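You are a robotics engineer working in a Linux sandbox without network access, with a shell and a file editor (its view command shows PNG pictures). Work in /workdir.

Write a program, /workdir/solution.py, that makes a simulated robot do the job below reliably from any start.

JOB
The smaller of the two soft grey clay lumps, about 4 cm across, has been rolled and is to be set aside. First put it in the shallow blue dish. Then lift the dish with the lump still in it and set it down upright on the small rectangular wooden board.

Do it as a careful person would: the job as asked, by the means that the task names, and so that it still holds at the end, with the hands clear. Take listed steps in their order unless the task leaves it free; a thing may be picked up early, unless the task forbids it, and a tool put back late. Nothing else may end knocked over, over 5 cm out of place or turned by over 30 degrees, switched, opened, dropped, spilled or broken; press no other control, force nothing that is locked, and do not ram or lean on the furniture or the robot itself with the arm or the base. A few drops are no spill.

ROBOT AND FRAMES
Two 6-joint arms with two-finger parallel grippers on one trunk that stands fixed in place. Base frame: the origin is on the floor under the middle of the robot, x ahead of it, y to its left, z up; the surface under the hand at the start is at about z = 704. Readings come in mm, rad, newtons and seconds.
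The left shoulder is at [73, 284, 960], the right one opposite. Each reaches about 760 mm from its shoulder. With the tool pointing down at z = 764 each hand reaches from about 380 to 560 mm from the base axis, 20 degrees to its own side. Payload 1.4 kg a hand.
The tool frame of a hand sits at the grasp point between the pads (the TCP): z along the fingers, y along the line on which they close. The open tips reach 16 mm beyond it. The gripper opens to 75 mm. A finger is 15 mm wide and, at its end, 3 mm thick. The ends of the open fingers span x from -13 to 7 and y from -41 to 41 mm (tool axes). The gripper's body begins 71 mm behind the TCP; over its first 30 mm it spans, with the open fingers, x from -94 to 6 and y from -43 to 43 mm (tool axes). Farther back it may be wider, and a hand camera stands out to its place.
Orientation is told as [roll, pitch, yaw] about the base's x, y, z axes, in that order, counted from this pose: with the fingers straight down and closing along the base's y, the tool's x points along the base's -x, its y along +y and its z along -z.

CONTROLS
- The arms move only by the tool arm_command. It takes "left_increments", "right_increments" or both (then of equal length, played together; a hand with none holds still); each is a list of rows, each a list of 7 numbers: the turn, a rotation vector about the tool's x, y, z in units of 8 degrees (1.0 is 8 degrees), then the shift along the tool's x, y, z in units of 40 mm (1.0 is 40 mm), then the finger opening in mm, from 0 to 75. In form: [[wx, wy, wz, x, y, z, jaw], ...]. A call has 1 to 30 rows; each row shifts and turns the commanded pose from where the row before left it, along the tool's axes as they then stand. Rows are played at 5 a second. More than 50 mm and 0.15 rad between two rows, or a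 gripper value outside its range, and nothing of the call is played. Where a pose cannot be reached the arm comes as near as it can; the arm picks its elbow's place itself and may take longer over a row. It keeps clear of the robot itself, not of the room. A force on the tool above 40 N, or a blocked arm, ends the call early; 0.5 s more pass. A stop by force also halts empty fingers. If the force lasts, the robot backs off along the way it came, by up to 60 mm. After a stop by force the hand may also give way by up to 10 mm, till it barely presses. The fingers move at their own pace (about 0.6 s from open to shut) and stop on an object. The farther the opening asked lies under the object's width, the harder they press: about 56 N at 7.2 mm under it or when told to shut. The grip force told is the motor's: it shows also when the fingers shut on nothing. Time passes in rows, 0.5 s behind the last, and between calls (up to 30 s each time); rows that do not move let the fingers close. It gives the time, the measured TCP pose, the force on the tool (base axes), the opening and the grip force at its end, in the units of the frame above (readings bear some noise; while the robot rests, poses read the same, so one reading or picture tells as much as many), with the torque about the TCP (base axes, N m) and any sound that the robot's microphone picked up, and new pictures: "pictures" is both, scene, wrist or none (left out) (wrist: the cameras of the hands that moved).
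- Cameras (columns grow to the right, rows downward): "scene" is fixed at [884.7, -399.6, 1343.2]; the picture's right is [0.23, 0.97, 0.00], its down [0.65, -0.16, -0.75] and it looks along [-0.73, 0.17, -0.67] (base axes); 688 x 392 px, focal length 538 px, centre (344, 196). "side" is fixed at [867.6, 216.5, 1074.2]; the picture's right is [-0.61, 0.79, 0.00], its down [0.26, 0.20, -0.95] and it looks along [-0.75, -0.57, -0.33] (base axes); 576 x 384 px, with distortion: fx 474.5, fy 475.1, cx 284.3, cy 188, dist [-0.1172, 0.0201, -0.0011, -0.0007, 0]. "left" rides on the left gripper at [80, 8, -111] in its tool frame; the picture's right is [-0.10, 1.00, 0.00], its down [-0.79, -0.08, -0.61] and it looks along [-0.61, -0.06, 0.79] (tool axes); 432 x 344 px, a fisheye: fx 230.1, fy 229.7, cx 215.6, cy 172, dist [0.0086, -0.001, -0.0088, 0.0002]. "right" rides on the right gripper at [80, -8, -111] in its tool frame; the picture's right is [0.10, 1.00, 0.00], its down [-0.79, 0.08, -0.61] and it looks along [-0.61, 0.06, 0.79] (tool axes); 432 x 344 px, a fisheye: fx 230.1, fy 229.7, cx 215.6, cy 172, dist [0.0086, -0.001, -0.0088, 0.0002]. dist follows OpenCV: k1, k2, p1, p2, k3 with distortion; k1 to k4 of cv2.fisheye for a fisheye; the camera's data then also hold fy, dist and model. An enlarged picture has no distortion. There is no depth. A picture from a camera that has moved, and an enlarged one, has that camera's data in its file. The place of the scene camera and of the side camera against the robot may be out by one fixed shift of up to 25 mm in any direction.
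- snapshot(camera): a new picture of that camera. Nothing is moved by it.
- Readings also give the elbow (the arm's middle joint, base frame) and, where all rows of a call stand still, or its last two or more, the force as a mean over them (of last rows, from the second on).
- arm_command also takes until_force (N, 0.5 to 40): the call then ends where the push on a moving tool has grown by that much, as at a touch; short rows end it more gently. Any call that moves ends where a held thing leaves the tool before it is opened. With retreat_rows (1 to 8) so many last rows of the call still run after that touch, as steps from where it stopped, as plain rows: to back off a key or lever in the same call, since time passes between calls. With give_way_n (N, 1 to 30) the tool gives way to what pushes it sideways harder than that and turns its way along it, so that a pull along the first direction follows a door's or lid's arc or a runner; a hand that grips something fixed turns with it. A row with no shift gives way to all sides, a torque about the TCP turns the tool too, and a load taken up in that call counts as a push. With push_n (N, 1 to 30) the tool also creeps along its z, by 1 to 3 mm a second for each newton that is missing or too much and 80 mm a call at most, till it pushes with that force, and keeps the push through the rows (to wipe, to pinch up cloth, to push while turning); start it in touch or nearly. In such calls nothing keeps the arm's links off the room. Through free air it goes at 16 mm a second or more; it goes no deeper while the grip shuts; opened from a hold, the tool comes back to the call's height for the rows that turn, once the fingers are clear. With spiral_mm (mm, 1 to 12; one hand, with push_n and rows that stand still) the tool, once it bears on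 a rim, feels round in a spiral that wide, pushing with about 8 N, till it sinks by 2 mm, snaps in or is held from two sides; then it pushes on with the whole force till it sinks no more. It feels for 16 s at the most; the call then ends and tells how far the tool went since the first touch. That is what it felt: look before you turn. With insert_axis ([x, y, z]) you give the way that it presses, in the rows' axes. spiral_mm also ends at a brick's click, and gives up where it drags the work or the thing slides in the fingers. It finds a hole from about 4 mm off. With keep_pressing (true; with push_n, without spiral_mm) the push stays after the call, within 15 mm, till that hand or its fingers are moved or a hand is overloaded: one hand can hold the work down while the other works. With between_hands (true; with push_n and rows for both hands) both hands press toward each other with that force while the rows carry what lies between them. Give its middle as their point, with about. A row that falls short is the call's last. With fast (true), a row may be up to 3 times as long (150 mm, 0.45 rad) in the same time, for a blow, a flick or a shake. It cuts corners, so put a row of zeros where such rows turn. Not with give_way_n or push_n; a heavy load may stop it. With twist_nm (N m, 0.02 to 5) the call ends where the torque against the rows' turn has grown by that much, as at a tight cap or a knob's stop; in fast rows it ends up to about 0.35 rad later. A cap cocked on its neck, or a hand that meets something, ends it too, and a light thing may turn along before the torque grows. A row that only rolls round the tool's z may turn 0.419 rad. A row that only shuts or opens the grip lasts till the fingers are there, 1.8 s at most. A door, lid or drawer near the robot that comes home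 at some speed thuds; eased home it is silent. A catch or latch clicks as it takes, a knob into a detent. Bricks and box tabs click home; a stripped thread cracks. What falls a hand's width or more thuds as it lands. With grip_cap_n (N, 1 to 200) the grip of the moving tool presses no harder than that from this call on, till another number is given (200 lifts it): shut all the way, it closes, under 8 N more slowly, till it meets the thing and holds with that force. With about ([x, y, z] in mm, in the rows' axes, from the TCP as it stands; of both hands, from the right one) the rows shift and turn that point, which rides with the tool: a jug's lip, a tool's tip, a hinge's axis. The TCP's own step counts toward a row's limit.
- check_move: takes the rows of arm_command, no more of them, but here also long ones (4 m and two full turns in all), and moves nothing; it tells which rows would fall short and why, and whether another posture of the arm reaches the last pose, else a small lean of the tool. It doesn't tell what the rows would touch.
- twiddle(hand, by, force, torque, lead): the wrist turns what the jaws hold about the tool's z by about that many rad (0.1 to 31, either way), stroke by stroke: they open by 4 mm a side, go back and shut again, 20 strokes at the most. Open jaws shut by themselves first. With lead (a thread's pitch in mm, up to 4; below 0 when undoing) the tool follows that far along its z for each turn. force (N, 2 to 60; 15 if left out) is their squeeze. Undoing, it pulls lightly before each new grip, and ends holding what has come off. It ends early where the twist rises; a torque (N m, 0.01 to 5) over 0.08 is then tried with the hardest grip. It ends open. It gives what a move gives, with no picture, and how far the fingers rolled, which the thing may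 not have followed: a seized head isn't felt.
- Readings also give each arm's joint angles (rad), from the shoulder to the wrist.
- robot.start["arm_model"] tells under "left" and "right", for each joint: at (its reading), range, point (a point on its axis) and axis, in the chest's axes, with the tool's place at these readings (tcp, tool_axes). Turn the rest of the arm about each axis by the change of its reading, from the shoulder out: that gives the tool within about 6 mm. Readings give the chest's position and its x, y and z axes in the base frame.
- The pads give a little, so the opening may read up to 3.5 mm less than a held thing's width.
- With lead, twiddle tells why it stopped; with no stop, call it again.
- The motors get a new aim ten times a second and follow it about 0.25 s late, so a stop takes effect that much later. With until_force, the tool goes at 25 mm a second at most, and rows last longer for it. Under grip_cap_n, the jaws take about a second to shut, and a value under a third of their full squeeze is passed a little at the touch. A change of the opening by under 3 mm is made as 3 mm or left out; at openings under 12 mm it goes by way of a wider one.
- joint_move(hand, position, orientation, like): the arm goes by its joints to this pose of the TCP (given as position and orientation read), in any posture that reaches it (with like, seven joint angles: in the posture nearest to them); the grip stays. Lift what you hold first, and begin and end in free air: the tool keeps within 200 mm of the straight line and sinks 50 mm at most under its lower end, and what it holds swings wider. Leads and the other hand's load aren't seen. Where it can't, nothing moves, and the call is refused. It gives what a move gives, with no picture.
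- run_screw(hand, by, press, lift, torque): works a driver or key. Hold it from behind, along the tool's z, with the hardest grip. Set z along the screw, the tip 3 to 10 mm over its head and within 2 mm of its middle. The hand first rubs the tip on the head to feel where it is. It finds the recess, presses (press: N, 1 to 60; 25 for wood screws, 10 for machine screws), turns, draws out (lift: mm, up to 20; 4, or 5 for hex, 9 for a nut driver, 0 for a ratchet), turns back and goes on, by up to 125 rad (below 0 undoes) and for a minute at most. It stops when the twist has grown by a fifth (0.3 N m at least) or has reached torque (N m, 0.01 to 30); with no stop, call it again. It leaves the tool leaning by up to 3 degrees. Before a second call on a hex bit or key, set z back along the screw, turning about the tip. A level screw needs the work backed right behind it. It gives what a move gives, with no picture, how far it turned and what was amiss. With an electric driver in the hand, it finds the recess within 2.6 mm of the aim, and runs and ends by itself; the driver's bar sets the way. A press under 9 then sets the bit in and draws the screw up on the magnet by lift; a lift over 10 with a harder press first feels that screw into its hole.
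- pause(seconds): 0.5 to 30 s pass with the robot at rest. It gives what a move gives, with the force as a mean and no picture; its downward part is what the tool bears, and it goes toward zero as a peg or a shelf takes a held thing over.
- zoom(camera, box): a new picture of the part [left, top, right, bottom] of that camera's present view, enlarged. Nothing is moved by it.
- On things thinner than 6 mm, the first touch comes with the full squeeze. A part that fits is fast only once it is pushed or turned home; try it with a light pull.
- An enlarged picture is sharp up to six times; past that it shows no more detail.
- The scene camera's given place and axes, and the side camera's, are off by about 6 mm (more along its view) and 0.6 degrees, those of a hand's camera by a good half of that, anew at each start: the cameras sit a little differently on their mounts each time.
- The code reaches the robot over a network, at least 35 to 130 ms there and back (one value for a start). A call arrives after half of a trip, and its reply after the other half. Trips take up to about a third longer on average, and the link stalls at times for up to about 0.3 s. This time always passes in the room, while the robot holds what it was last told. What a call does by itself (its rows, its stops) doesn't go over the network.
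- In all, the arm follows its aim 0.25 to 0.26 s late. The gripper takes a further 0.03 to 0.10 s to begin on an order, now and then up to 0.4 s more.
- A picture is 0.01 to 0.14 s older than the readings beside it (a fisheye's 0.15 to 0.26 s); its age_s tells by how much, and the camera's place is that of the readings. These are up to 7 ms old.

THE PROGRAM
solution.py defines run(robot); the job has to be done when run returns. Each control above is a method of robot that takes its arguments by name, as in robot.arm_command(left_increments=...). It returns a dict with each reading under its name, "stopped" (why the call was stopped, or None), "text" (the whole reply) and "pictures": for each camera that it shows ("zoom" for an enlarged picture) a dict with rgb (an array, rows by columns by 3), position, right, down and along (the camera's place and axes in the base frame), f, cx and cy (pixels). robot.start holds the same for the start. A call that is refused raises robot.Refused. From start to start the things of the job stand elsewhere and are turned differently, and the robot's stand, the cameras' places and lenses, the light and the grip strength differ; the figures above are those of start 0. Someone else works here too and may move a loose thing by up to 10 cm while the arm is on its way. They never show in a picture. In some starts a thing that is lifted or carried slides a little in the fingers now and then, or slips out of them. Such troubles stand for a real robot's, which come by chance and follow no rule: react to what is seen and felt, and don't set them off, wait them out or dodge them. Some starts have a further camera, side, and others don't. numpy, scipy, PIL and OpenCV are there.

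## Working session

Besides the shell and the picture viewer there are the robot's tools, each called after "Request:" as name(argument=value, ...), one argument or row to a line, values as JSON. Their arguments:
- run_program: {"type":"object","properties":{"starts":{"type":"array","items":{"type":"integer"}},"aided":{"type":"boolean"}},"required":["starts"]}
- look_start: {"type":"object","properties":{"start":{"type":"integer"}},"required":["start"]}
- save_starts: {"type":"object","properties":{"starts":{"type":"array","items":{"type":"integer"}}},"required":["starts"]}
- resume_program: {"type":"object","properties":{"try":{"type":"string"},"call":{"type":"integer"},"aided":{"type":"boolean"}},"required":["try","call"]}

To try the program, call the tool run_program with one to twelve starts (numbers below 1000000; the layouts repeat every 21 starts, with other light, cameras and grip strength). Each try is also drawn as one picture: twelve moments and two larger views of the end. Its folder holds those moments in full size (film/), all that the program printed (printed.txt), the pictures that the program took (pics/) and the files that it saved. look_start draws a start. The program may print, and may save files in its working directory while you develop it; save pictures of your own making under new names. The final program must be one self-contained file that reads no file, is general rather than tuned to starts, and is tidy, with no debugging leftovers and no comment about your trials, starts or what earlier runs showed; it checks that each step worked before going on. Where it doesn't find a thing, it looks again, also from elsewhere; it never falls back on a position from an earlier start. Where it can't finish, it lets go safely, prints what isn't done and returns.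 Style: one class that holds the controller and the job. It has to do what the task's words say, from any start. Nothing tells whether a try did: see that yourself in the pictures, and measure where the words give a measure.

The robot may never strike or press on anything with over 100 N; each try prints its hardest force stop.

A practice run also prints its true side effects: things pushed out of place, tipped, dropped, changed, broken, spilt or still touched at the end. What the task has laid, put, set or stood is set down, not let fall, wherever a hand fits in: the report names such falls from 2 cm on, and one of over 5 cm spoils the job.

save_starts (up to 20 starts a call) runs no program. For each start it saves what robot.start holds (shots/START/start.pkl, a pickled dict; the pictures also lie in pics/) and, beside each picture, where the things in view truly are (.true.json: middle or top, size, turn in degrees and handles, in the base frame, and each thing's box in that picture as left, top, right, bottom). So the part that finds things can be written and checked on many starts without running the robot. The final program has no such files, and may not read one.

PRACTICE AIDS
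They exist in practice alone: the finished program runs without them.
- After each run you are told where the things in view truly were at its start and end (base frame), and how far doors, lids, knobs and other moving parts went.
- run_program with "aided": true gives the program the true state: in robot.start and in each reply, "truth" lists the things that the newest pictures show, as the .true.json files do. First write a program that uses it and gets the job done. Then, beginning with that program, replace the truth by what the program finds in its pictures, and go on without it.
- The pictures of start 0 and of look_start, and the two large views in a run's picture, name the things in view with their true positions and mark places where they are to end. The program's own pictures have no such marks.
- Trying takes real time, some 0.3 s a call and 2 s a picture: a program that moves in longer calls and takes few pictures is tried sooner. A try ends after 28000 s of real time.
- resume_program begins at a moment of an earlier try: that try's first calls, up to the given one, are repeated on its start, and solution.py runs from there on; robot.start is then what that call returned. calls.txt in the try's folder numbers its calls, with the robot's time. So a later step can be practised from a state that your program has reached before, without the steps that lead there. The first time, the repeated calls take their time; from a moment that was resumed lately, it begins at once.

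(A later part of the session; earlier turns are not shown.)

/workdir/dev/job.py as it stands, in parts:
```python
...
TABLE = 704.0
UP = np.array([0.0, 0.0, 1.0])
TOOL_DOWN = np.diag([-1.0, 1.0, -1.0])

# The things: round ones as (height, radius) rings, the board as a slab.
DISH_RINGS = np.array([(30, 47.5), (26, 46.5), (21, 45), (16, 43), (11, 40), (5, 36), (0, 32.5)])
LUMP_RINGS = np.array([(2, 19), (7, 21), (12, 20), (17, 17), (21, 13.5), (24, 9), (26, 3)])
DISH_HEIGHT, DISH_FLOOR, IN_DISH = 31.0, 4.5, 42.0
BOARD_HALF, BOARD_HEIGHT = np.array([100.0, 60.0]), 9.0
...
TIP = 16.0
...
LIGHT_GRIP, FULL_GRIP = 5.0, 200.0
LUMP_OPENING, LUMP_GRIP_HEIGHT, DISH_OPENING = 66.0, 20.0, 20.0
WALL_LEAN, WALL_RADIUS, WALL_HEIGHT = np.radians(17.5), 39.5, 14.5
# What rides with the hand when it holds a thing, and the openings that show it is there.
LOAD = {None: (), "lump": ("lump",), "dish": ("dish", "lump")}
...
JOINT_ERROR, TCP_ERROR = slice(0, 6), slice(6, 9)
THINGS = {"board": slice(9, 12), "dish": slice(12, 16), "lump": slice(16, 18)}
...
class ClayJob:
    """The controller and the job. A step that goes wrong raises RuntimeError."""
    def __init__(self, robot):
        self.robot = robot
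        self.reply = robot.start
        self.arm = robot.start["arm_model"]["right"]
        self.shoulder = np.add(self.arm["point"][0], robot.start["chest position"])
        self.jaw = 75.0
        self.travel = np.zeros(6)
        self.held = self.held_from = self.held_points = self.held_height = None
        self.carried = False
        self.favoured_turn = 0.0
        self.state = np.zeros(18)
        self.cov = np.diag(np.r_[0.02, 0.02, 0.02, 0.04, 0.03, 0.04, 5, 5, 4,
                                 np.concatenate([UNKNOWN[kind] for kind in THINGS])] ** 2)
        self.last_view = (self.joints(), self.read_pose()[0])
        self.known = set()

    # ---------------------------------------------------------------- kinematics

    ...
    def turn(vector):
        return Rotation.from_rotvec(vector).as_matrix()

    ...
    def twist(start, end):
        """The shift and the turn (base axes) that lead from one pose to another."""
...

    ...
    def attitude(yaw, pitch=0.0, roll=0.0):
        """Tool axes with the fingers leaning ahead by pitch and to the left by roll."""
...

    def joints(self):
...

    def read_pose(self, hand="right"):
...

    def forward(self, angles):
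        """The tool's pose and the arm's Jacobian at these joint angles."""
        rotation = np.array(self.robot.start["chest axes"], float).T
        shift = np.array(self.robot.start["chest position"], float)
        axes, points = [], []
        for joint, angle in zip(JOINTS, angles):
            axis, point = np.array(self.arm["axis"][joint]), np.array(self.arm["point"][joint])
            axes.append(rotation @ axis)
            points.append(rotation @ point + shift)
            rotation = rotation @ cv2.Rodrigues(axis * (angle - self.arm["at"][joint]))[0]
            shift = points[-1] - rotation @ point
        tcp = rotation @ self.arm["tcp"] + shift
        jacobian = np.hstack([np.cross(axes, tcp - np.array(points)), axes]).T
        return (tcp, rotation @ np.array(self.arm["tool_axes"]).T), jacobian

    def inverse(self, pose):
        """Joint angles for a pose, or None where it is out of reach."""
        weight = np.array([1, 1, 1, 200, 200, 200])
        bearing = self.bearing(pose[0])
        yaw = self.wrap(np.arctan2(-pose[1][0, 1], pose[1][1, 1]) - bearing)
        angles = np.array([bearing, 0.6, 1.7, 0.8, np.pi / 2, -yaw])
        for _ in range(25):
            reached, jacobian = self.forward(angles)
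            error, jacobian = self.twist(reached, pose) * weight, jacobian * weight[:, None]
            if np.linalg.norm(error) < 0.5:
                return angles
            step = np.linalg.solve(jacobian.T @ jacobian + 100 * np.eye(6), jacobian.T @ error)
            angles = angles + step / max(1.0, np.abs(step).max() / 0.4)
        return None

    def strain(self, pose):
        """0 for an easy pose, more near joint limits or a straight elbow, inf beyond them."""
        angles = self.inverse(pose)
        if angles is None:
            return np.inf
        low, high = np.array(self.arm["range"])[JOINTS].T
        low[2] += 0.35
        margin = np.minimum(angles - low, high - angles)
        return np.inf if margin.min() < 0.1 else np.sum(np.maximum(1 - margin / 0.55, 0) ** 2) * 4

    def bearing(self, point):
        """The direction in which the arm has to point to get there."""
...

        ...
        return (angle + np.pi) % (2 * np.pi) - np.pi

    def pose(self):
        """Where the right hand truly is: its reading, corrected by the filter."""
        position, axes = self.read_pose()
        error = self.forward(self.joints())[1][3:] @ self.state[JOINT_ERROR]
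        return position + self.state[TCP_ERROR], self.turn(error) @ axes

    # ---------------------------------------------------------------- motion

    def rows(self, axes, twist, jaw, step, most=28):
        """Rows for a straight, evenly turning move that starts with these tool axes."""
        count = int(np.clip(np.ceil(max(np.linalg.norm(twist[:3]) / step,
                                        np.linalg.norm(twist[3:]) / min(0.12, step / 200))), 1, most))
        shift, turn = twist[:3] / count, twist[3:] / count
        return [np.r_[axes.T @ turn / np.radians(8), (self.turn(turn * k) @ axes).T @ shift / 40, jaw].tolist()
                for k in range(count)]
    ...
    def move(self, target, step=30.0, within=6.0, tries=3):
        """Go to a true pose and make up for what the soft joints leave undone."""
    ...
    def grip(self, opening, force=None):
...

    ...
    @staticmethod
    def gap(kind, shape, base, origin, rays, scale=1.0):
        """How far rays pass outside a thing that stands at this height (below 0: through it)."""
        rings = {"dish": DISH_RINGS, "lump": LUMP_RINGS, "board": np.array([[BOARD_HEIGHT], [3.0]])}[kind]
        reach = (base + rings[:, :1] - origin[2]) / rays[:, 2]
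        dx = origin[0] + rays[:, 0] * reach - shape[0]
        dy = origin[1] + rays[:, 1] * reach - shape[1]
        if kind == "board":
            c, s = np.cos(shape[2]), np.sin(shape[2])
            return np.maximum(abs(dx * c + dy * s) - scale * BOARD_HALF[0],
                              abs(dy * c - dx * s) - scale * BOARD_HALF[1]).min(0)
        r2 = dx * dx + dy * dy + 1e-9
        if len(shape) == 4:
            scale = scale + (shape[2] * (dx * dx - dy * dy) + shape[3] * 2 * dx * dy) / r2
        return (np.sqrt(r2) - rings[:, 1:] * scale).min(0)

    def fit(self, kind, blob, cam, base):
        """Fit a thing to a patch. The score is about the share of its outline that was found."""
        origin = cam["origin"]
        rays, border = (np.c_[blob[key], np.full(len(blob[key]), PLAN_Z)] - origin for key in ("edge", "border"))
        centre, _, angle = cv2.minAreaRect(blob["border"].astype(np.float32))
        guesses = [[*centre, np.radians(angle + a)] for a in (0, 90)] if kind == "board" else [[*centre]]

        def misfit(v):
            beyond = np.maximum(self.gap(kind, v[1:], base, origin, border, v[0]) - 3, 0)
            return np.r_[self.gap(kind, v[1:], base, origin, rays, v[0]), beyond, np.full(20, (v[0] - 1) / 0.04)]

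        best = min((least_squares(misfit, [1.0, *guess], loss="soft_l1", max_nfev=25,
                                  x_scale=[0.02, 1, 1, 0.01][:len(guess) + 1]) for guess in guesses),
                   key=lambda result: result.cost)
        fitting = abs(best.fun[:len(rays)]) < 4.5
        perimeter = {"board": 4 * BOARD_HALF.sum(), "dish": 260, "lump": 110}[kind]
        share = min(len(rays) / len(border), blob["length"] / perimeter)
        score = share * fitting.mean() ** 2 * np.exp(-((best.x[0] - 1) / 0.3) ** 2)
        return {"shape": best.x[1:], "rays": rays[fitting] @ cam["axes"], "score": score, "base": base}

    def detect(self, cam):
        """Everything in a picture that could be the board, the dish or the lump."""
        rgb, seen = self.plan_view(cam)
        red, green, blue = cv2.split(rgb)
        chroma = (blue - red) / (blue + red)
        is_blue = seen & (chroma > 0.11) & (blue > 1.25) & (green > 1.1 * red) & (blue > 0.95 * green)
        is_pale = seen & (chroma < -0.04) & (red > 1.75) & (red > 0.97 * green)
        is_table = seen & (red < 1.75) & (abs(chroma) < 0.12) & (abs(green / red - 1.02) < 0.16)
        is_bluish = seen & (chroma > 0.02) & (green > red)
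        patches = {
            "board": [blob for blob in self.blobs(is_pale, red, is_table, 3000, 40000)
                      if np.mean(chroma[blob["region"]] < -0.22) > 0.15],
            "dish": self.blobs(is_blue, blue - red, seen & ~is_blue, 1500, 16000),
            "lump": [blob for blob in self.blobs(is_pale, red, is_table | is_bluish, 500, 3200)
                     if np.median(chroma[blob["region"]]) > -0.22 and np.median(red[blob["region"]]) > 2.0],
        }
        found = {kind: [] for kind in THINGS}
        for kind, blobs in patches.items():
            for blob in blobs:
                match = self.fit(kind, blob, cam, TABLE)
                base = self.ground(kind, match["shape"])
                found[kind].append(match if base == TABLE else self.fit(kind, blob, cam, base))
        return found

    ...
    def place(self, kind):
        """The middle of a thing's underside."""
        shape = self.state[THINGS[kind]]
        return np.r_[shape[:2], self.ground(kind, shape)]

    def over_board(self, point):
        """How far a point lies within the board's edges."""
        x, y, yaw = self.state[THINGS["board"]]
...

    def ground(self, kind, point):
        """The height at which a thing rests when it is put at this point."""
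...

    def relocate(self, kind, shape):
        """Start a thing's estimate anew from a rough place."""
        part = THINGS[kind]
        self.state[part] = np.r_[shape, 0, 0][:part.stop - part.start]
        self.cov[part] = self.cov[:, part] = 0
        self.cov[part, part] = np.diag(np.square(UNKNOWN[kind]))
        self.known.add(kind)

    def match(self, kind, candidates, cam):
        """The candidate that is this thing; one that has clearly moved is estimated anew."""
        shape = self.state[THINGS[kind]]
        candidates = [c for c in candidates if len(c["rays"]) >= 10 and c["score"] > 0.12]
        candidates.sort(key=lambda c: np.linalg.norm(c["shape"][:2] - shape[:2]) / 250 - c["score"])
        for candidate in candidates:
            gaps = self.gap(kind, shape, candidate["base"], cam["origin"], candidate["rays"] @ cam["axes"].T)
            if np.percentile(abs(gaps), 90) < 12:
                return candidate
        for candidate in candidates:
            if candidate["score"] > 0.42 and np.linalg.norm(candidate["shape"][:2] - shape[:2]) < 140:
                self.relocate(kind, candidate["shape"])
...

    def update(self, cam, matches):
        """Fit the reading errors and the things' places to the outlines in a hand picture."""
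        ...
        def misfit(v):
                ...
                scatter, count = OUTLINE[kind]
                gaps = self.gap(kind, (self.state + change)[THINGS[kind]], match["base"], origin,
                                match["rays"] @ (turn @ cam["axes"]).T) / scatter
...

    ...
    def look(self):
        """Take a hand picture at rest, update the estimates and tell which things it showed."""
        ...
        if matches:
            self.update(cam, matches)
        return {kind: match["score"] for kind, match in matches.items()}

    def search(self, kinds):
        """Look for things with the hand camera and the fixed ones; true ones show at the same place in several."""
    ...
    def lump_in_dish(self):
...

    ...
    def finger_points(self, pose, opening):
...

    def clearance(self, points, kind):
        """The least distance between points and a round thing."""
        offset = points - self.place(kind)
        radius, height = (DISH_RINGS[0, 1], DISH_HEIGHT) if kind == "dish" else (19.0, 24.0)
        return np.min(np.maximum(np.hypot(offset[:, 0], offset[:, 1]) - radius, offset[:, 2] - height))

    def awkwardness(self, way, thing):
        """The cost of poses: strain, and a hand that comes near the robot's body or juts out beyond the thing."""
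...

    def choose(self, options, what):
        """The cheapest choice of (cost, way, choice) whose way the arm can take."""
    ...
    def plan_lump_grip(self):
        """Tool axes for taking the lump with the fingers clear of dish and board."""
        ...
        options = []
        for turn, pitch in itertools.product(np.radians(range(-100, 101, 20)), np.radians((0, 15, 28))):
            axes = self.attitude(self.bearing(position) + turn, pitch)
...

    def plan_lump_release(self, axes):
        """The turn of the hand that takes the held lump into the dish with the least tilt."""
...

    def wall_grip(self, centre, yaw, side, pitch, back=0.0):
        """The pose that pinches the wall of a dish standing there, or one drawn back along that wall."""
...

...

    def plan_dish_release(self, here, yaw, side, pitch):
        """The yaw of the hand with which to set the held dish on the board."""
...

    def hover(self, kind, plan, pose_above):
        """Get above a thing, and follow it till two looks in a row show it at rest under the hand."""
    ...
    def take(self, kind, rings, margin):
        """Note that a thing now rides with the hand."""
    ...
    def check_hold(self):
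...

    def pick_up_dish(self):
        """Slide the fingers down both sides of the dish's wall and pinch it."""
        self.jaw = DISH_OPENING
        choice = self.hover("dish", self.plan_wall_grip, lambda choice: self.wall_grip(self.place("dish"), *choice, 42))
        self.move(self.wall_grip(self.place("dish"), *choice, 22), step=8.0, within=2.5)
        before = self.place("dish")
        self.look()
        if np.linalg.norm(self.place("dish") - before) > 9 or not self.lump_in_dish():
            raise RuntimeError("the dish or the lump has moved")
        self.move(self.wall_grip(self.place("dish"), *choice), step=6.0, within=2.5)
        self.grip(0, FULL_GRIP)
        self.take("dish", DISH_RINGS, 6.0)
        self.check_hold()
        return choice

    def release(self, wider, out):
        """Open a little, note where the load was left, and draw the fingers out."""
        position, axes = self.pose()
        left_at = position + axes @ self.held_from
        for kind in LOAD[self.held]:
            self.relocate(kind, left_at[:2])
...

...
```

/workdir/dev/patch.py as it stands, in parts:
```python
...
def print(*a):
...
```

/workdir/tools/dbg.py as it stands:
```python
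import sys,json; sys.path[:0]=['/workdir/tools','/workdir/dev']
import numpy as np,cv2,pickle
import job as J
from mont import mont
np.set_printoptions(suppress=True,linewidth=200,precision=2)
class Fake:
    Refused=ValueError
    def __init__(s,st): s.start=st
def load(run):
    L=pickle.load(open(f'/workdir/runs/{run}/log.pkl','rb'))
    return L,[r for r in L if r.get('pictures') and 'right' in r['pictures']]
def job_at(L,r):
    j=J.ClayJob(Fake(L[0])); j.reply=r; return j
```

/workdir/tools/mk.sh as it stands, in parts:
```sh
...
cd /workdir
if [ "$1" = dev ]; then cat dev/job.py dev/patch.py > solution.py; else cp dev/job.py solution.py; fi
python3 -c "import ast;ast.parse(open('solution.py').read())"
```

```bash
cd /workdir
python3 - <<'E'
s=open('dev/job.py').read()
def rep(a,b,n=1):
    global s
    assert s.count(a)==n,(s.count(a),a)
    s=s.replace(a,b)
def between(a,b,new):
    global s
    i=s.index(a); j=s.index(b,i)
    s=s[:i]+new+s[j:]
rep("UP = np.array([0.0, 0.0, 1.0])\n","UP = np.array([0.0, 0.0, 1.0])\nLEVEL = np.eye(3)\n")
rep("np.radians(17.5), 39.5, 14.5\n","np.radians(17.5), 39.5, 15.5\nTHIN_WALL = 5.3\n")
rep("""        self.known = set()
""","""        self.known = set()
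        self.dish_tilt = LEVEL
""")
# kinematics on readings
rep('''        """Joint angles for a pose, or None where it is out of reach."""''','''        """The joint readings for a true pose, or None where it is out of reach."""''')
rep("error, jacobian = self.twist(reached, pose) * weight, jacobian * weight[:, None]",
    "error, jacobian = self.twist(self.corrected(reached, jacobian), pose) * weight, jacobian * weight[:, None]")
rep("low[2] += 0.35","low[2] += 0.45")
between("    def pose(self)","    # ---------------------------------------------------------------- motion",'''    def corrected(self, reading, jacobian):
        return reading[0] + self.state[TCP_ERROR], self.turn(jacobian[3:] @ self.state[JOINT_ERROR]) @ reading[1]

    def pose(self):
        """Where the right hand truly is: its reading, corrected by the filter."""
        return self.corrected(self.read_pose(), self.forward(self.joints())[1])

''')
rep("return Rotation.from_rotvec(vector).as_matrix()","return cv2.Rodrigues(np.asarray(vector, float))[0]")
rep("rotation @ cv2.Rodrigues(axis * (angle - self.arm[\"at\"][joint]))[0]","rotation @ self.turn(axis * (angle - self.arm[\"at\"][joint]))")
# seats
between("    def gap(","        if kind == \"board\":\n            c, s",'''    def gap(kind, shape, seat, origin, rays, scale=1.0):
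        """How far rays pass outside a thing that rests at a seat's height and tilt (below 0: through it)."""
        rings = {"dish": DISH_RINGS, "lump": LUMP_RINGS, "board": np.array([[BOARD_HEIGHT], [3.0]])}[kind]
        origin, rays = (origin - (shape[0], shape[1], seat[0])) @ seat[1], rays @ seat[1]
        reach = (rings[:, :1] - origin[2]) / rays[:, 2]
        dx, dy = origin[0] + rays[:, 0] * reach, origin[1] + rays[:, 1] * reach
''')
rep("def fit(self, kind, blob, cam, base):","def fit(self, kind, blob, cam, seat):")
rep("self.gap(kind, v[1:], base,","self.gap(kind, v[1:], seat,",2)
rep('''"score": score, "base": base}''','''"score": score, "cost": best.cost,
                "seat": seat}''')
between("                match = self.fit(kind, blob, cam, TABLE)","        return found",'''                first = self.fit(kind, blob, cam, (TABLE, LEVEL))
                fits = [first if seat[0] == TABLE else self.fit(kind, blob, cam, seat)
                        for seat in self.seats(kind, first["shape"])]
                found[kind].append(min(fits, key=lambda fit: fit["cost"]))
''')
rep('''        shape = self.state[THINGS[kind]]
        return np.r_[shape[:2], self.ground(kind, shape)]
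''','''        shape = self.state[THINGS[kind]]
        if kind == "dish" and self.dish_tilt is not LEVEL:
            return np.r_[shape[:2], TABLE + DISH_FOOT * np.linalg.norm(self.dish_tilt[2, :2])]
        return np.r_[shape[:2], self.ground(kind, shape)]
''')
rep("DISH_HEIGHT, DISH_FLOOR, IN_DISH = 31.0, 4.5, 42.0","DISH_HEIGHT, DISH_FLOOR, DISH_FOOT, IN_DISH = 31.0, 4.5, 31.0, 42.0")
rep('''    def relocate(self''','''    def seats(self, kind, point):
        """The heights and tilts at which a thing may rest at this point: a dish can lean on the board's edge."""
        seats = [(self.ground(kind, point), LEVEL)]
        depth = self.over_board(point)
        if kind == "dish" and "board" in self.known and -48 < depth < 6:
            inward = np.array([self.over_board(point[:2] + step) - depth for step in np.eye(2)] + [0.0])
            angle = np.arcsin(BOARD_HEIGHT / (DISH_FOOT + np.clip(-depth - 8, 0, DISH_FOOT)))
            seats.append((TABLE + DISH_FOOT * np.sin(angle), self.turn(np.cross(inward, UP) * angle)))
        return seats

    def relocate(self''')
rep('''        self.known.add(kind)
''','''        self.known.add(kind)
        if kind == "dish":
            self.dish_tilt = LEVEL
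''')
rep('candidate["base"]','candidate["seat"]'); rep('match["base"]','match["seat"]')
rep('''            self.update(cam, matches)
''','''            self.update(cam, matches)
        if "dish" in matches:
            self.dish_tilt = matches["dish"]["seat"][1]
''')
rep('''        offset = points - self.place(kind)
''','''        offset = (points - self.place(kind)) @ (self.dish_tilt if kind == "dish" else LEVEL)
''')
between("    def wall_grip(","    def plan_dish_release(",'''    def wall_grip(self, centre, yaw, side, pitch, back=0.0, tilt=LEVEL):
        """The pose that pinches the wall of a dish standing there, or one drawn back along that wall."""
        outward = side * np.array([np.sin(yaw), -np.cos(yaw), 0.0])
        axes = self.attitude(yaw, pitch, side * WALL_LEAN)
        tips = outward * (WALL_RADIUS + back * np.sin(WALL_LEAN)) + UP * (WALL_HEIGHT + back * np.cos(WALL_LEAN))
        return centre + tilt @ (tips - TIP * axes[:, 2]), tilt @ axes

    def at_dish(self, choice, back=0.0):
        return self.wall_grip(self.place("dish"), *choice, back, self.dish_tilt)

    def plan_wall_grip(self):
        """Where to pinch the dish: clear of the lump, and in easy reach here and on the board."""
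        dish, board = self.place("dish"), self.place("board") + UP * BOARD_HEIGHT
        turns = np.radians(range(-90, 91, 15))
        options = []
        for side, pitch in itertools.product((-1, 1), np.radians((0, 15, 30))):
            ends = [self.wall_grip(board, self.bearing(board) + turn, side, pitch) for turn in turns]
            end_costs = np.array([self.awkwardness([end], board) for end in ends])
            for turn in turns:
                choice = (self.bearing(dish) + turn, side, pitch)
                way = [self.at_dish(choice, 42), self.at_dish(choice)]
                room = self.clearance(self.finger_points(way[-1], DISH_OPENING), "lump")
                cost = (self.awkwardness(way, dish) + np.min(end_costs + 0.3 * (turns - turn) ** 2)
                        + (max(8 - room, 0) / 5) ** 2
                        + 0.3 * (turn - self.favoured_turn) ** 2 + 4 * (pitch - np.radians(15)) ** 2)
                options.append((cost, way, choice))
        return self.choose(options, "dish")

''')
between("    def pick_up_dish(","    def release(",'''    def pick_up_dish(self):
        """Slide the fingers down both sides of the dish's wall and pinch it where it is thin and even."""
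        self.jaw = DISH_OPENING
        choice = self.hover("dish", self.plan_wall_grip, lambda choice: self.at_dish(choice, 42))
        self.move(self.at_dish(choice, 22), step=8.0, within=2.5)
        before = self.place("dish")
        self.look()
        if np.linalg.norm(self.place("dish") - before) > 9 or not self.lump_in_dish():
            raise RuntimeError("the dish or the lump has moved")
        self.move(self.at_dish(choice), step=6.0, within=2.5)
        excess = self.grip(0, FULL_GRIP) - THIN_WALL
        if excess > 0:
            self.grip(DISH_OPENING - 4)
            self.move(self.at_dish(choice, min(3.5 + 2.5 * excess, 8.0)), step=4.0, within=2.0)
            self.grip(0, FULL_GRIP)
        self.take("dish", DISH_RINGS, 6.0)
        self.check_hold()
        return choice

''')
rep("np.radians((0, 15, 28))","np.radians((0, 15, 28, 40))")
open('dev/job.py','w').write(s)
E
cat > /tmp/t.py <<'E'
import sys,time; sys.path[:0]=['/workdir/tools']
from dbg import *
class F2(Fake):
    def check_move(s,**k): return {'text':'ok'}
    def arm_command(s,**k): return s.r
for run,t0 in (('010_start11',147),('010_start16',150)):
    L,P=load(run); P=[r for r in P if r['clock']>t0][:4]
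    j=J.ClayJob(F2(L[0]))
    T={t['name']:t for t in P[0]['truth']}
    j.relocate('board',[*T['small ware board']['centre'][:2],-1.571]);j.relocate('dish',T['blue pinch pot']['centre'][:2]);j.relocate('lump',T['small clay lump']['centre'][:2])
    print(run,T['blue pinch pot']['centre'],T['blue pinch pot']['tilt'])
    for r in P:
        j.robot.r=r; s=j.look(); print(r['clock'],np.array(r['right_position']),{k:round(float(v),2) for k,v in s.items()},j.place('dish'),np.degrees(j.dish_tilt[:2,2]))
# reach coverage
j=J.ClayJob(F2(L[0])); j.relocate('board',[375,-400,-1.571])
for p in ((450,33),(500,60),(520,90),(450,133),(560,-60),(590,-20),(230,-100),(230,-280)):
    j.relocate('dish',p); j.relocate('lump',p); t=time.time(); out=[]
    j.choose=lambda o,w:(out.append(round(float(min(x[0] for x in o)),1)),min(o,key=lambda x:x[0])[2])[1]
    c=j.plan_wall_grip(); a=j.plan_lump_release(j.attitude(0.6,np.radians(15))); j.relocate('dish',(400,-600)); j.plan_lump_grip()
    print(p,round(np.hypot(p[0]-60,p[1]+300)),'pinch,release,lump',out,np.degrees([c[0]-j.bearing(p),c[2]]),round(time.time()-t,1))
E
python3 /tmp/t.py
```

```text
010_start11 [382.0, -255.0, 727.0] 15
148.2 [ 344.1 -307.7  893. ] {'board': 0.75, 'dish': 0.84, 'lump': 0.99} [ 379.92 -255.3   710.46] [ 0.   11.94]
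152.0 [ 334.3 -219.4  776.4] {'board': 0.26, 'dish': 0.51, 'lump': 0.7} [ 383.37 -254.54  710.18] [-0.35 11.42]
154.5 [ 339.3 -211.7  775.5] {'board': 0.14, 'dish': 0.56, 'lump': 0.8} [ 382.32 -254.99  711.45] [-0.17 13.76]
156.1 [ 339.4 -211.8  775.6] {'board': 0.14, 'dish': 0.58, 'lump': 0.84} [ 382.18 -255.28  711.43] [-0.22 13.74]
010_start16 [443.0, -247.0, 726.0] 12
151.3 [ 399.  -306.3  895.6] {'board': 0.78, 'dish': 0.52, 'lump': 0.91} [ 441.31 -252.72  710.49] [ 0. 12.]
156.2 [ 470.9 -196.7  772.8] {'board': 0.6, 'dish': 0.55, 'lump': 0.8} [ 442.51 -250.06  713.  ] [-0.19 16.63]
159.0 [ 479.9 -212.2  774.5] {'board': 0.62, 'dish': 0.61, 'lump': 0.81} [ 442.47 -249.95  713.  ] [-0.   16.63]
165.7 [ 396.8 -309.   890.1] {'board': 0.77, 'dish': 0.78, 'lump': 0.91} [ 442.4  -250.13  710.28] [-0.08 11.61]
(450, 33) 513 pinch,release,lump [0.1, 0.0, 0.0] [15. 15.] 0.8
(500, 60) 569 pinch,release,lump [0.1, 0.6, 0.2] [30. 15.] 1.1
(520, 90) 603 pinch,release,lump [0.3, 1.5, 0.8] [15. 30.] 1.3
(450, 133) 583 pinch,release,lump [0.2, 1.5, 0.6] [45. 15.] 1.2
(560, -60) 555 pinch,release,lump [0.1, 0.4, 0.2] [30. 15.] 1.1
(590, -20) 599 pinch,release,lump [0.3, 1.5, 0.8] [45. 15.] 1.3
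(230, -100) 262 pinch,release,lump [1.0, 0.6, 0.2] [ 0. 15.] 0.4
(230, -280) 171 pinch,release,lump [1.0, 1.9, 1.4] [45. 30.] 0.5
```

```bash
cd /workdir && wc -l dev/job.py && cat tools/mk.sh && sed -n 1,330p dev/job.py
```

```text
835 dev/job.py
#!/bin/sh
cd /workdir
if [ "$1" = dev ]; then cat dev/job.py dev/patch.py > solution.py; else cp dev/job.py solution.py; fi
python3 -c "import ast;ast.parse(open('solution.py').read())"
"""Put the small clay lump in the blue dish, then set the dish on the wooden board.

The right arm does the work. Every picture of its hand camera is laid flat on the table, the
outlines of lump, dish and board are fitted, and a filter updates their places together with the
error of the arm's own readings. Units are mm, rad and N, in the base frame.
"""
import itertools

import cv2
import numpy as np
from scipy.optimize import least_squares
from scipy.spatial.transform import Rotation

TABLE = 704.0
UP = np.array([0.0, 0.0, 1.0])
LEVEL = np.eye(3)
TOOL_DOWN = np.diag([-1.0, 1.0, -1.0])

# The things: round ones as (height, radius) rings, the board as a slab.
DISH_RINGS = np.array([(30, 47.5), (26, 46.5), (21, 45), (16, 43), (11, 40), (5, 36), (0, 32.5)])
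LUMP_RINGS = np.array([(2, 19), (7, 21), (12, 20), (17, 17), (21, 13.5), (24, 9), (26, 3)])
DISH_HEIGHT, DISH_FLOOR, DISH_FOOT, IN_DISH = 31.0, 4.5, 31.0, 42.0
BOARD_HALF, BOARD_HEIGHT = np.array([100.0, 60.0]), 9.0

# The fingers: sections (z, least x, thickness) in tool axes; their front edge is at x = 7.
FINGER = ((16, -7, 3), (6, -13, 4), (-4, -20, 6), (-14, -28, 8), (-24, -37, 11))
TIP = 16.0
# The outermost points of the hand and of its camera, in tool axes.
HAND = np.array([(-94, 0, -55), (-80, 0, -180), (-42, 60, -120), (-42, -60, -120), (110, -8, -135)])

# The grips.
LIGHT_GRIP, FULL_GRIP = 5.0, 200.0
LUMP_OPENING, LUMP_GRIP_HEIGHT, DISH_OPENING = 66.0, 20.0, 20.0
WALL_LEAN, WALL_RADIUS, WALL_HEIGHT = np.radians(17.5), 39.5, 15.5
THIN_WALL = 5.3
# What rides with the hand when it holds a thing, and the openings that show it is there.
LOAD = {None: (), "lump": ("lump",), "dish": ("dish", "lump")}
HOLD_WIDTH = {"lump": (20.0, 52.0), "dish": (0.8, 12.0)}

# The arm: its joints among the seven readings, and how far friction keeps each from its aim.
JOINTS = [0, 1, 3, 4, 5, 6]
FRICTION_LAG = np.array([0.003, 0.010, 0.006, 0.004, 0.005, 0.005])

# The stretch of table that is searched, one pixel to the mm.
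PLAN_X, PLAN_Y, PLAN_Z = (120, 700), (-720, 280), TABLE + 15

# The filter's state: reading errors of the joints and of the TCP, then the things.
JOINT_ERROR, TCP_ERROR = slice(0, 6), slice(6, 9)
THINGS = {"board": slice(9, 12), "dish": slice(12, 16), "lump": slice(16, 18)}
UNKNOWN = {"board": (60, 60, 0.5), "dish": (60, 60, 0.02, 0.02), "lump": (60, 60)}
# How well an outline is known: its scatter in mm, and as how many points a whole one counts.
OUTLINE = {"board": (0.8, 16), "dish": (1.0, 8), "lump": (2.5, 5)}


class ClayJob:
    """The controller and the job. A step that goes wrong raises RuntimeError."""

    def __init__(self, robot):
        self.robot = robot
        self.reply = robot.start
        self.arm = robot.start["arm_model"]["right"]
        self.shoulder = np.add(self.arm["point"][0], robot.start["chest position"])
        self.jaw = 75.0
        self.travel = np.zeros(6)
        self.held = self.held_from = self.held_points = self.held_height = None
        self.carried = False
        self.favoured_turn = 0.0
        self.state = np.zeros(18)
        self.cov = np.diag(np.r_[0.02, 0.02, 0.02, 0.04, 0.03, 0.04, 5, 5, 4,
                                 np.concatenate([UNKNOWN[kind] for kind in THINGS])] ** 2)
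        self.last_view = (self.joints(), self.read_pose()[0])
        self.known = set()
        self.dish_tilt = LEVEL

    # ---------------------------------------------------------------- kinematics

    @staticmethod
    def turn(vector):
        return cv2.Rodrigues(np.asarray(vector, float))[0]

    @staticmethod
    def twist(start, end):
        """The shift and the turn (base axes) that lead from one pose to another."""
        return np.r_[end[0] - start[0], Rotation.from_matrix(end[1] @ start[1].T).as_rotvec()]

    @staticmethod
    def attitude(yaw, pitch=0.0, roll=0.0):
        """Tool axes with the fingers leaning ahead by pitch and to the left by roll."""
        return Rotation.from_euler("ZXY", [yaw, roll, -pitch]).as_matrix() @ TOOL_DOWN

    def joints(self):
        return np.array(self.reply["right_joint angles"])[JOINTS]

    def read_pose(self, hand="right"):
        axes = Rotation.from_euler("xyz", self.reply[hand + "_orientation"]).as_matrix() @ TOOL_DOWN
        return np.array(self.reply[hand + "_position"], float), axes

    def forward(self, angles):
        """The tool's pose and the arm's Jacobian at these joint angles."""
        rotation = np.array(self.robot.start["chest axes"], float).T
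        shift = np.array(self.robot.start["chest position"], float)
        axes, points = [], []
        for joint, angle in zip(JOINTS, angles):
            axis, point = np.array(self.arm["axis"][joint]), np.array(self.arm["point"][joint])
            axes.append(rotation @ axis)
            points.append(rotation @ point + shift)
            rotation = rotation @ self.turn(axis * (angle - self.arm["at"][joint]))
            shift = points[-1] - rotation @ point
        tcp = rotation @ self.arm["tcp"] + shift
        jacobian = np.hstack([np.cross(axes, tcp - np.array(points)), axes]).T
        return (tcp, rotation @ np.array(self.arm["tool_axes"]).T), jacobian

    def inverse(self, pose):
        """The joint readings for a true pose, or None where it is out of reach."""
        weight = np.array([1, 1, 1, 200, 200, 200])
        bearing = self.bearing(pose[0])
        yaw = self.wrap(np.arctan2(-pose[1][0, 1], pose[1][1, 1]) - bearing)
        angles = np.array([bearing, 0.6, 1.7, 0.8, np.pi / 2, -yaw])
        for _ in range(25):
            reached, jacobian = self.forward(angles)
            error, jacobian = self.twist(self.corrected(reached, jacobian), pose) * weight, jacobian * weight[:, None]
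            if np.linalg.norm(error) < 0.5:
                return angles
            step = np.linalg.solve(jacobian.T @ jacobian + 100 * np.eye(6), jacobian.T @ error)
            angles = angles + step / max(1.0, np.abs(step).max() / 0.4)
        return None

    def strain(self, pose):
        """0 for an easy pose, more near joint limits or a straight elbow, inf beyond them."""
        angles = self.inverse(pose)
        if angles is None:
            return np.inf
        low, high = np.array(self.arm["range"])[JOINTS].T
        low[2] += 0.45
        margin = np.minimum(angles - low, high - angles)
        return np.inf if margin.min() < 0.1 else np.sum(np.maximum(1 - margin / 0.55, 0) ** 2) * 4

    def bearing(self, point):
        """The direction in which the arm has to point to get there."""
        return np.arctan2(point[1] - self.shoulder[1], point[0] - self.shoulder[0])

    @staticmethod
    def wrap(angle):
        return (angle + np.pi) % (2 * np.pi) - np.pi

    def corrected(self, reading, jacobian):
        return reading[0] + self.state[TCP_ERROR], self.turn(jacobian[3:] @ self.state[JOINT_ERROR]) @ reading[1]

    def pose(self):
        """Where the right hand truly is: its reading, corrected by the filter."""
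        return self.corrected(self.read_pose(), self.forward(self.joints())[1])

    # ---------------------------------------------------------------- motion

    def rows(self, axes, twist, jaw, step, most=28):
        """Rows for a straight, evenly turning move that starts with these tool axes."""
        count = int(np.clip(np.ceil(max(np.linalg.norm(twist[:3]) / step,
                                        np.linalg.norm(twist[3:]) / min(0.12, step / 200))), 1, most))
        shift, turn = twist[:3] / count, twist[3:] / count
        return [np.r_[axes.T @ turn / np.radians(8), (self.turn(turn * k) @ axes).T @ shift / 40, jaw].tolist()
                for k in range(count)]

    def send(self, rows, pictures="none", **options):
        self.reply = self.robot.arm_command(right_increments=rows, pictures=pictures, **options)
        if self.reply["stopped"]:
            self.travel[:] = 0
            raise RuntimeError(f"the arm stopped: {self.reply['stopped']}")

    def still(self, count=1):
        return [[0] * 6 + [self.jaw]] * count

    def as_read(self, target):
        """What the arm will read at a true pose, and its Jacobian there."""
        angles = self.inverse(target)
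        if angles is None:
            raise RuntimeError("a pose is out of reach")
        jacobian = self.forward(angles)[1]
        turn = self.turn(-jacobian[3:] @ self.state[JOINT_ERROR])
        return (target[0] - self.state[TCP_ERROR], turn @ target[1]), jacobian

    def head_for(self, target, step):
        """One straight move to a true pose, with the friction of joints that change direction made up for."""
        reading, jacobian = self.as_read(target)
        twist = self.twist(self.read_pose(), reading)
        change = np.linalg.lstsq(jacobian, twist, rcond=None)[0]
        travel = np.clip(self.travel + change / 0.004 * (abs(change) > 0.002), -1, 1)
        twist = twist + jacobian @ (FRICTION_LAG * (travel - self.travel))
        self.travel = travel
        self.send(self.rows(self.read_pose()[1], twist, self.jaw, step) + self.still())

    def move(self, target, step=30.0, within=6.0, tries=3):
        """Go to a true pose and make up for what the soft joints leave undone."""
        for _ in range(tries):
            self.head_for(target, step)
            error = self.twist(self.pose(), target)
            if np.linalg.norm(error[:3]) < within and np.linalg.norm(error[3:]) < 0.03:
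                return
        if np.linalg.norm(error[:3]) > within + 9:
            raise RuntimeError("the hand did not get where it should")

    def shift(self, offset, **options):
        position, axes = self.pose()
        self.move((position + offset, axes), **options)

    def in_reach(self, way):
        """Whether the arm can go through these poses, and a little beyond the last, without meeting the robot."""
        start, rows = self.read_pose(), []
        way = [*way, (way[-1][0] + (-10, 0, -10), way[-1][1])]
        for pose in way:
            if self.inverse(pose) is None:
                return False
            end = self.as_read(pose)[0]
            rows += self.rows(start[1], self.twist(start, end), self.jaw, 25.0, most=30 // len(way))
            start = end
        return "fall short" not in self.robot.check_move(right_increments=rows)["text"]

    def grip(self, opening, force=None):
        self.jaw = float(np.clip(opening, 0, 75))
        if force is None:
            self.send(self.still(3))
        else:
            self.send(self.still(9), grip_cap_n=force)
        return self.reply["right_width"]

    def lower_until_it_rests(self, target):
        """Sink in short steps till the hand no longer follows; target is the pose where that is expected."""
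        position, axes = target
        if self.pose()[0][2] > position[2] + 14:
            self.move((position + UP * 12, axes), step=8.0, within=3.0, tries=1)
        lag, least_push = 0.0, np.inf
        for _ in range(14):
            height = self.pose()[0][2]
            self.head_for((np.r_[position[:2], height - 4], axes), 4.0)
            if "out of reach" in self.reply["text"]:
                raise RuntimeError("the arm cannot go down here")
            lag = max(0.0, 0.85 * lag + 4 - (height - self.pose()[0][2]))
            push = self.reply["right_force"][2]
            least_push = min(least_push, push)
            if lag > 5 or (lag > 2 and push > least_push + 5):
                self.send(self.rows(self.read_pose()[1], np.r_[UP * lag, 0, 0, 0], self.jaw, 10.0))
                return
        raise RuntimeError("the hand met nothing on its way down")

    def park_left_arm(self):
        """Take the left hand to its own side, out of the right arm's way."""
        pose = self.read_pose("left")
        shoulder = np.add(self.robot.start["arm_model"]["left"]["point"][0], self.robot.start["chest position"])
        target = (np.r_[shoulder[:2] + (250, 80), TABLE + 260], self.attitude(0.0))
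        rows = self.rows(pose[1], self.twist(pose, target), 75.0, 35.0)
        self.reply = self.robot.arm_command(left_increments=rows, pictures="none")

    # ---------------------------------------------------------------- pictures

    def camera(self, reply, name):
        """A picture with its camera's place; that of the right hand is corrected by the filter."""
        cam = dict(reply["pictures"][name])
        cam["origin"] = np.array(cam["position"], float)
        cam["axes"] = np.array([cam["right"], cam["down"], cam["along"]], float).T
        if name == "right":
            read, cam["tool"] = self.read_pose(), self.pose()
            correction = cam["tool"][1] @ read[1].T
            cam["origin"] = cam["tool"][0] + correction @ (cam["origin"] - read[0])
            cam["axes"] = correction @ cam["axes"]
        return cam

    @staticmethod
    def project(cam, points):
        """The pixels of points, and which of the points lie in the lens's field."""
        x, y, z = np.moveaxis((points - cam["origin"]) @ cam["axes"], -1, 0)
        radius = np.hypot(x, y) + 1e-9
        angle = np.arctan2(radius, z)
        if cam.get("model") == "fisheye":
            bent = angle * np.polyval([*cam["dist"][::-1], 1.0], np.minimum(angle, 1.3) ** 2)
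            a, b, ahead = bent * x / radius, bent * y / radius, angle < 1.05
        else:
            a, b, ahead = x / np.maximum(z, 1.0), y / np.maximum(z, 1.0), angle < 0.9
            if "dist" in cam:
                k1, k2, p1, p2, k3 = cam["dist"]
                r2 = a * a + b * b
                gain = 1 + r2 * (k1 + r2 * (k2 + r2 * k3))
                a, b = (a * gain + 2 * p1 * a * b + p2 * (r2 + 2 * a * a),
                        b * gain + 2 * p2 * a * b + p1 * (r2 + 2 * b * b))
        pixels = np.stack([cam["f"] * a + cam["cx"], cam.get("fy", cam["f"]) * b + cam["cy"]], -1)
        return pixels - 0.5, ahead

    @staticmethod
    def ring_points(rings, margin=0.0):
        around = np.linspace(0, 2 * np.pi, 24, endpoint=False)
        return np.array([((radius + margin) * np.cos(a), (radius + margin) * np.sin(a), height)
                         for height, radius in rings for a in around])

    def hand_mask(self, cam):
        """The part of a hand picture that the gripper and its load hide."""
        half = self.reply["right_width"] / 2
        sections = ((19, (-8, 9), (-3, 6)), (-40, (-40, 10), (-3, 20)), (-72, (-60, 10), (-3, 30)))
        parts = [[(x, side * (half + y), z) for z, xs, ys in sections for x in xs for y in ys]
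                 for side in (-1, 1)]
        parts.append([(x, y, z) for x in (-96, 10) for y in (-half - 32, 0, half + 32) for z in (-68, -130)])
        if self.held:
            parts.append(self.held_points)
        mask = np.zeros(cam["rgb"].shape[:2], np.uint8)
        for part in parts:
            pixels, _ = self.project(cam, cam["tool"][0] + np.array(part) @ cam["tool"][1].T)
            cv2.fillConvexPoly(mask, cv2.convexHull(np.int32(pixels.round())), 1)
        return mask

    def plan_view(self, cam):
        """The table seen from above, with colours relative to the bare top and shadows lifted, and what of it shows."""
        x, y = np.meshgrid(np.arange(*PLAN_X), np.arange(*PLAN_Y), indexing="ij")
        pixels, ahead = self.project(cam, np.dstack([x, y, np.full(x.shape, PLAN_Z)]))
        pixels = pixels.astype(np.float32)
        free = np.ones(cam["rgb"].shape[:2], np.uint8)
        if "tool" in cam:
            free -= self.hand_mask(cam)
        free[[0, -1]] = free[:, [0, -1]] = 0
        seen = ahead & (cv2.remap(free, pixels, None, cv2.INTER_NEAREST) > 0)
        rgb = cv2.remap(cam["rgb"].astype(np.float32), pixels, None, cv2.INTER_LINEAR)
        rgb = cv2.GaussianBlur(rgb, (0, 0), 0.7) + 1.0
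        near = seen & (np.hypot(x - np.mean(PLAN_X), (y - np.mean(PLAN_Y)) / 2) < 170)
        sample = rgb[near if near.sum() > 20000 else seen][::7]
        if len(sample):
            level = sample.sum(1)
            rgb /= np.median(sample[level < 1.6 * np.percentile(level, 20)], axis=0)
        shade = cv2.medianBlur(np.uint8(100 * np.where(seen, np.clip(rgb[..., 1], 0.35, 1), 1)), 81)
        return rgb / cv2.GaussianBlur(np.float32(shade) / 100, (0, 0), 8)[..., None], seen

    @staticmethod
    def blobs(mask, signal, clear, least, most):
        """Patches of a mask, with the exact edge points at which they border on clear ground."""
        disc = cv2.getStructuringElement(cv2.MORPH_ELLIPSE, (5, 5))
```

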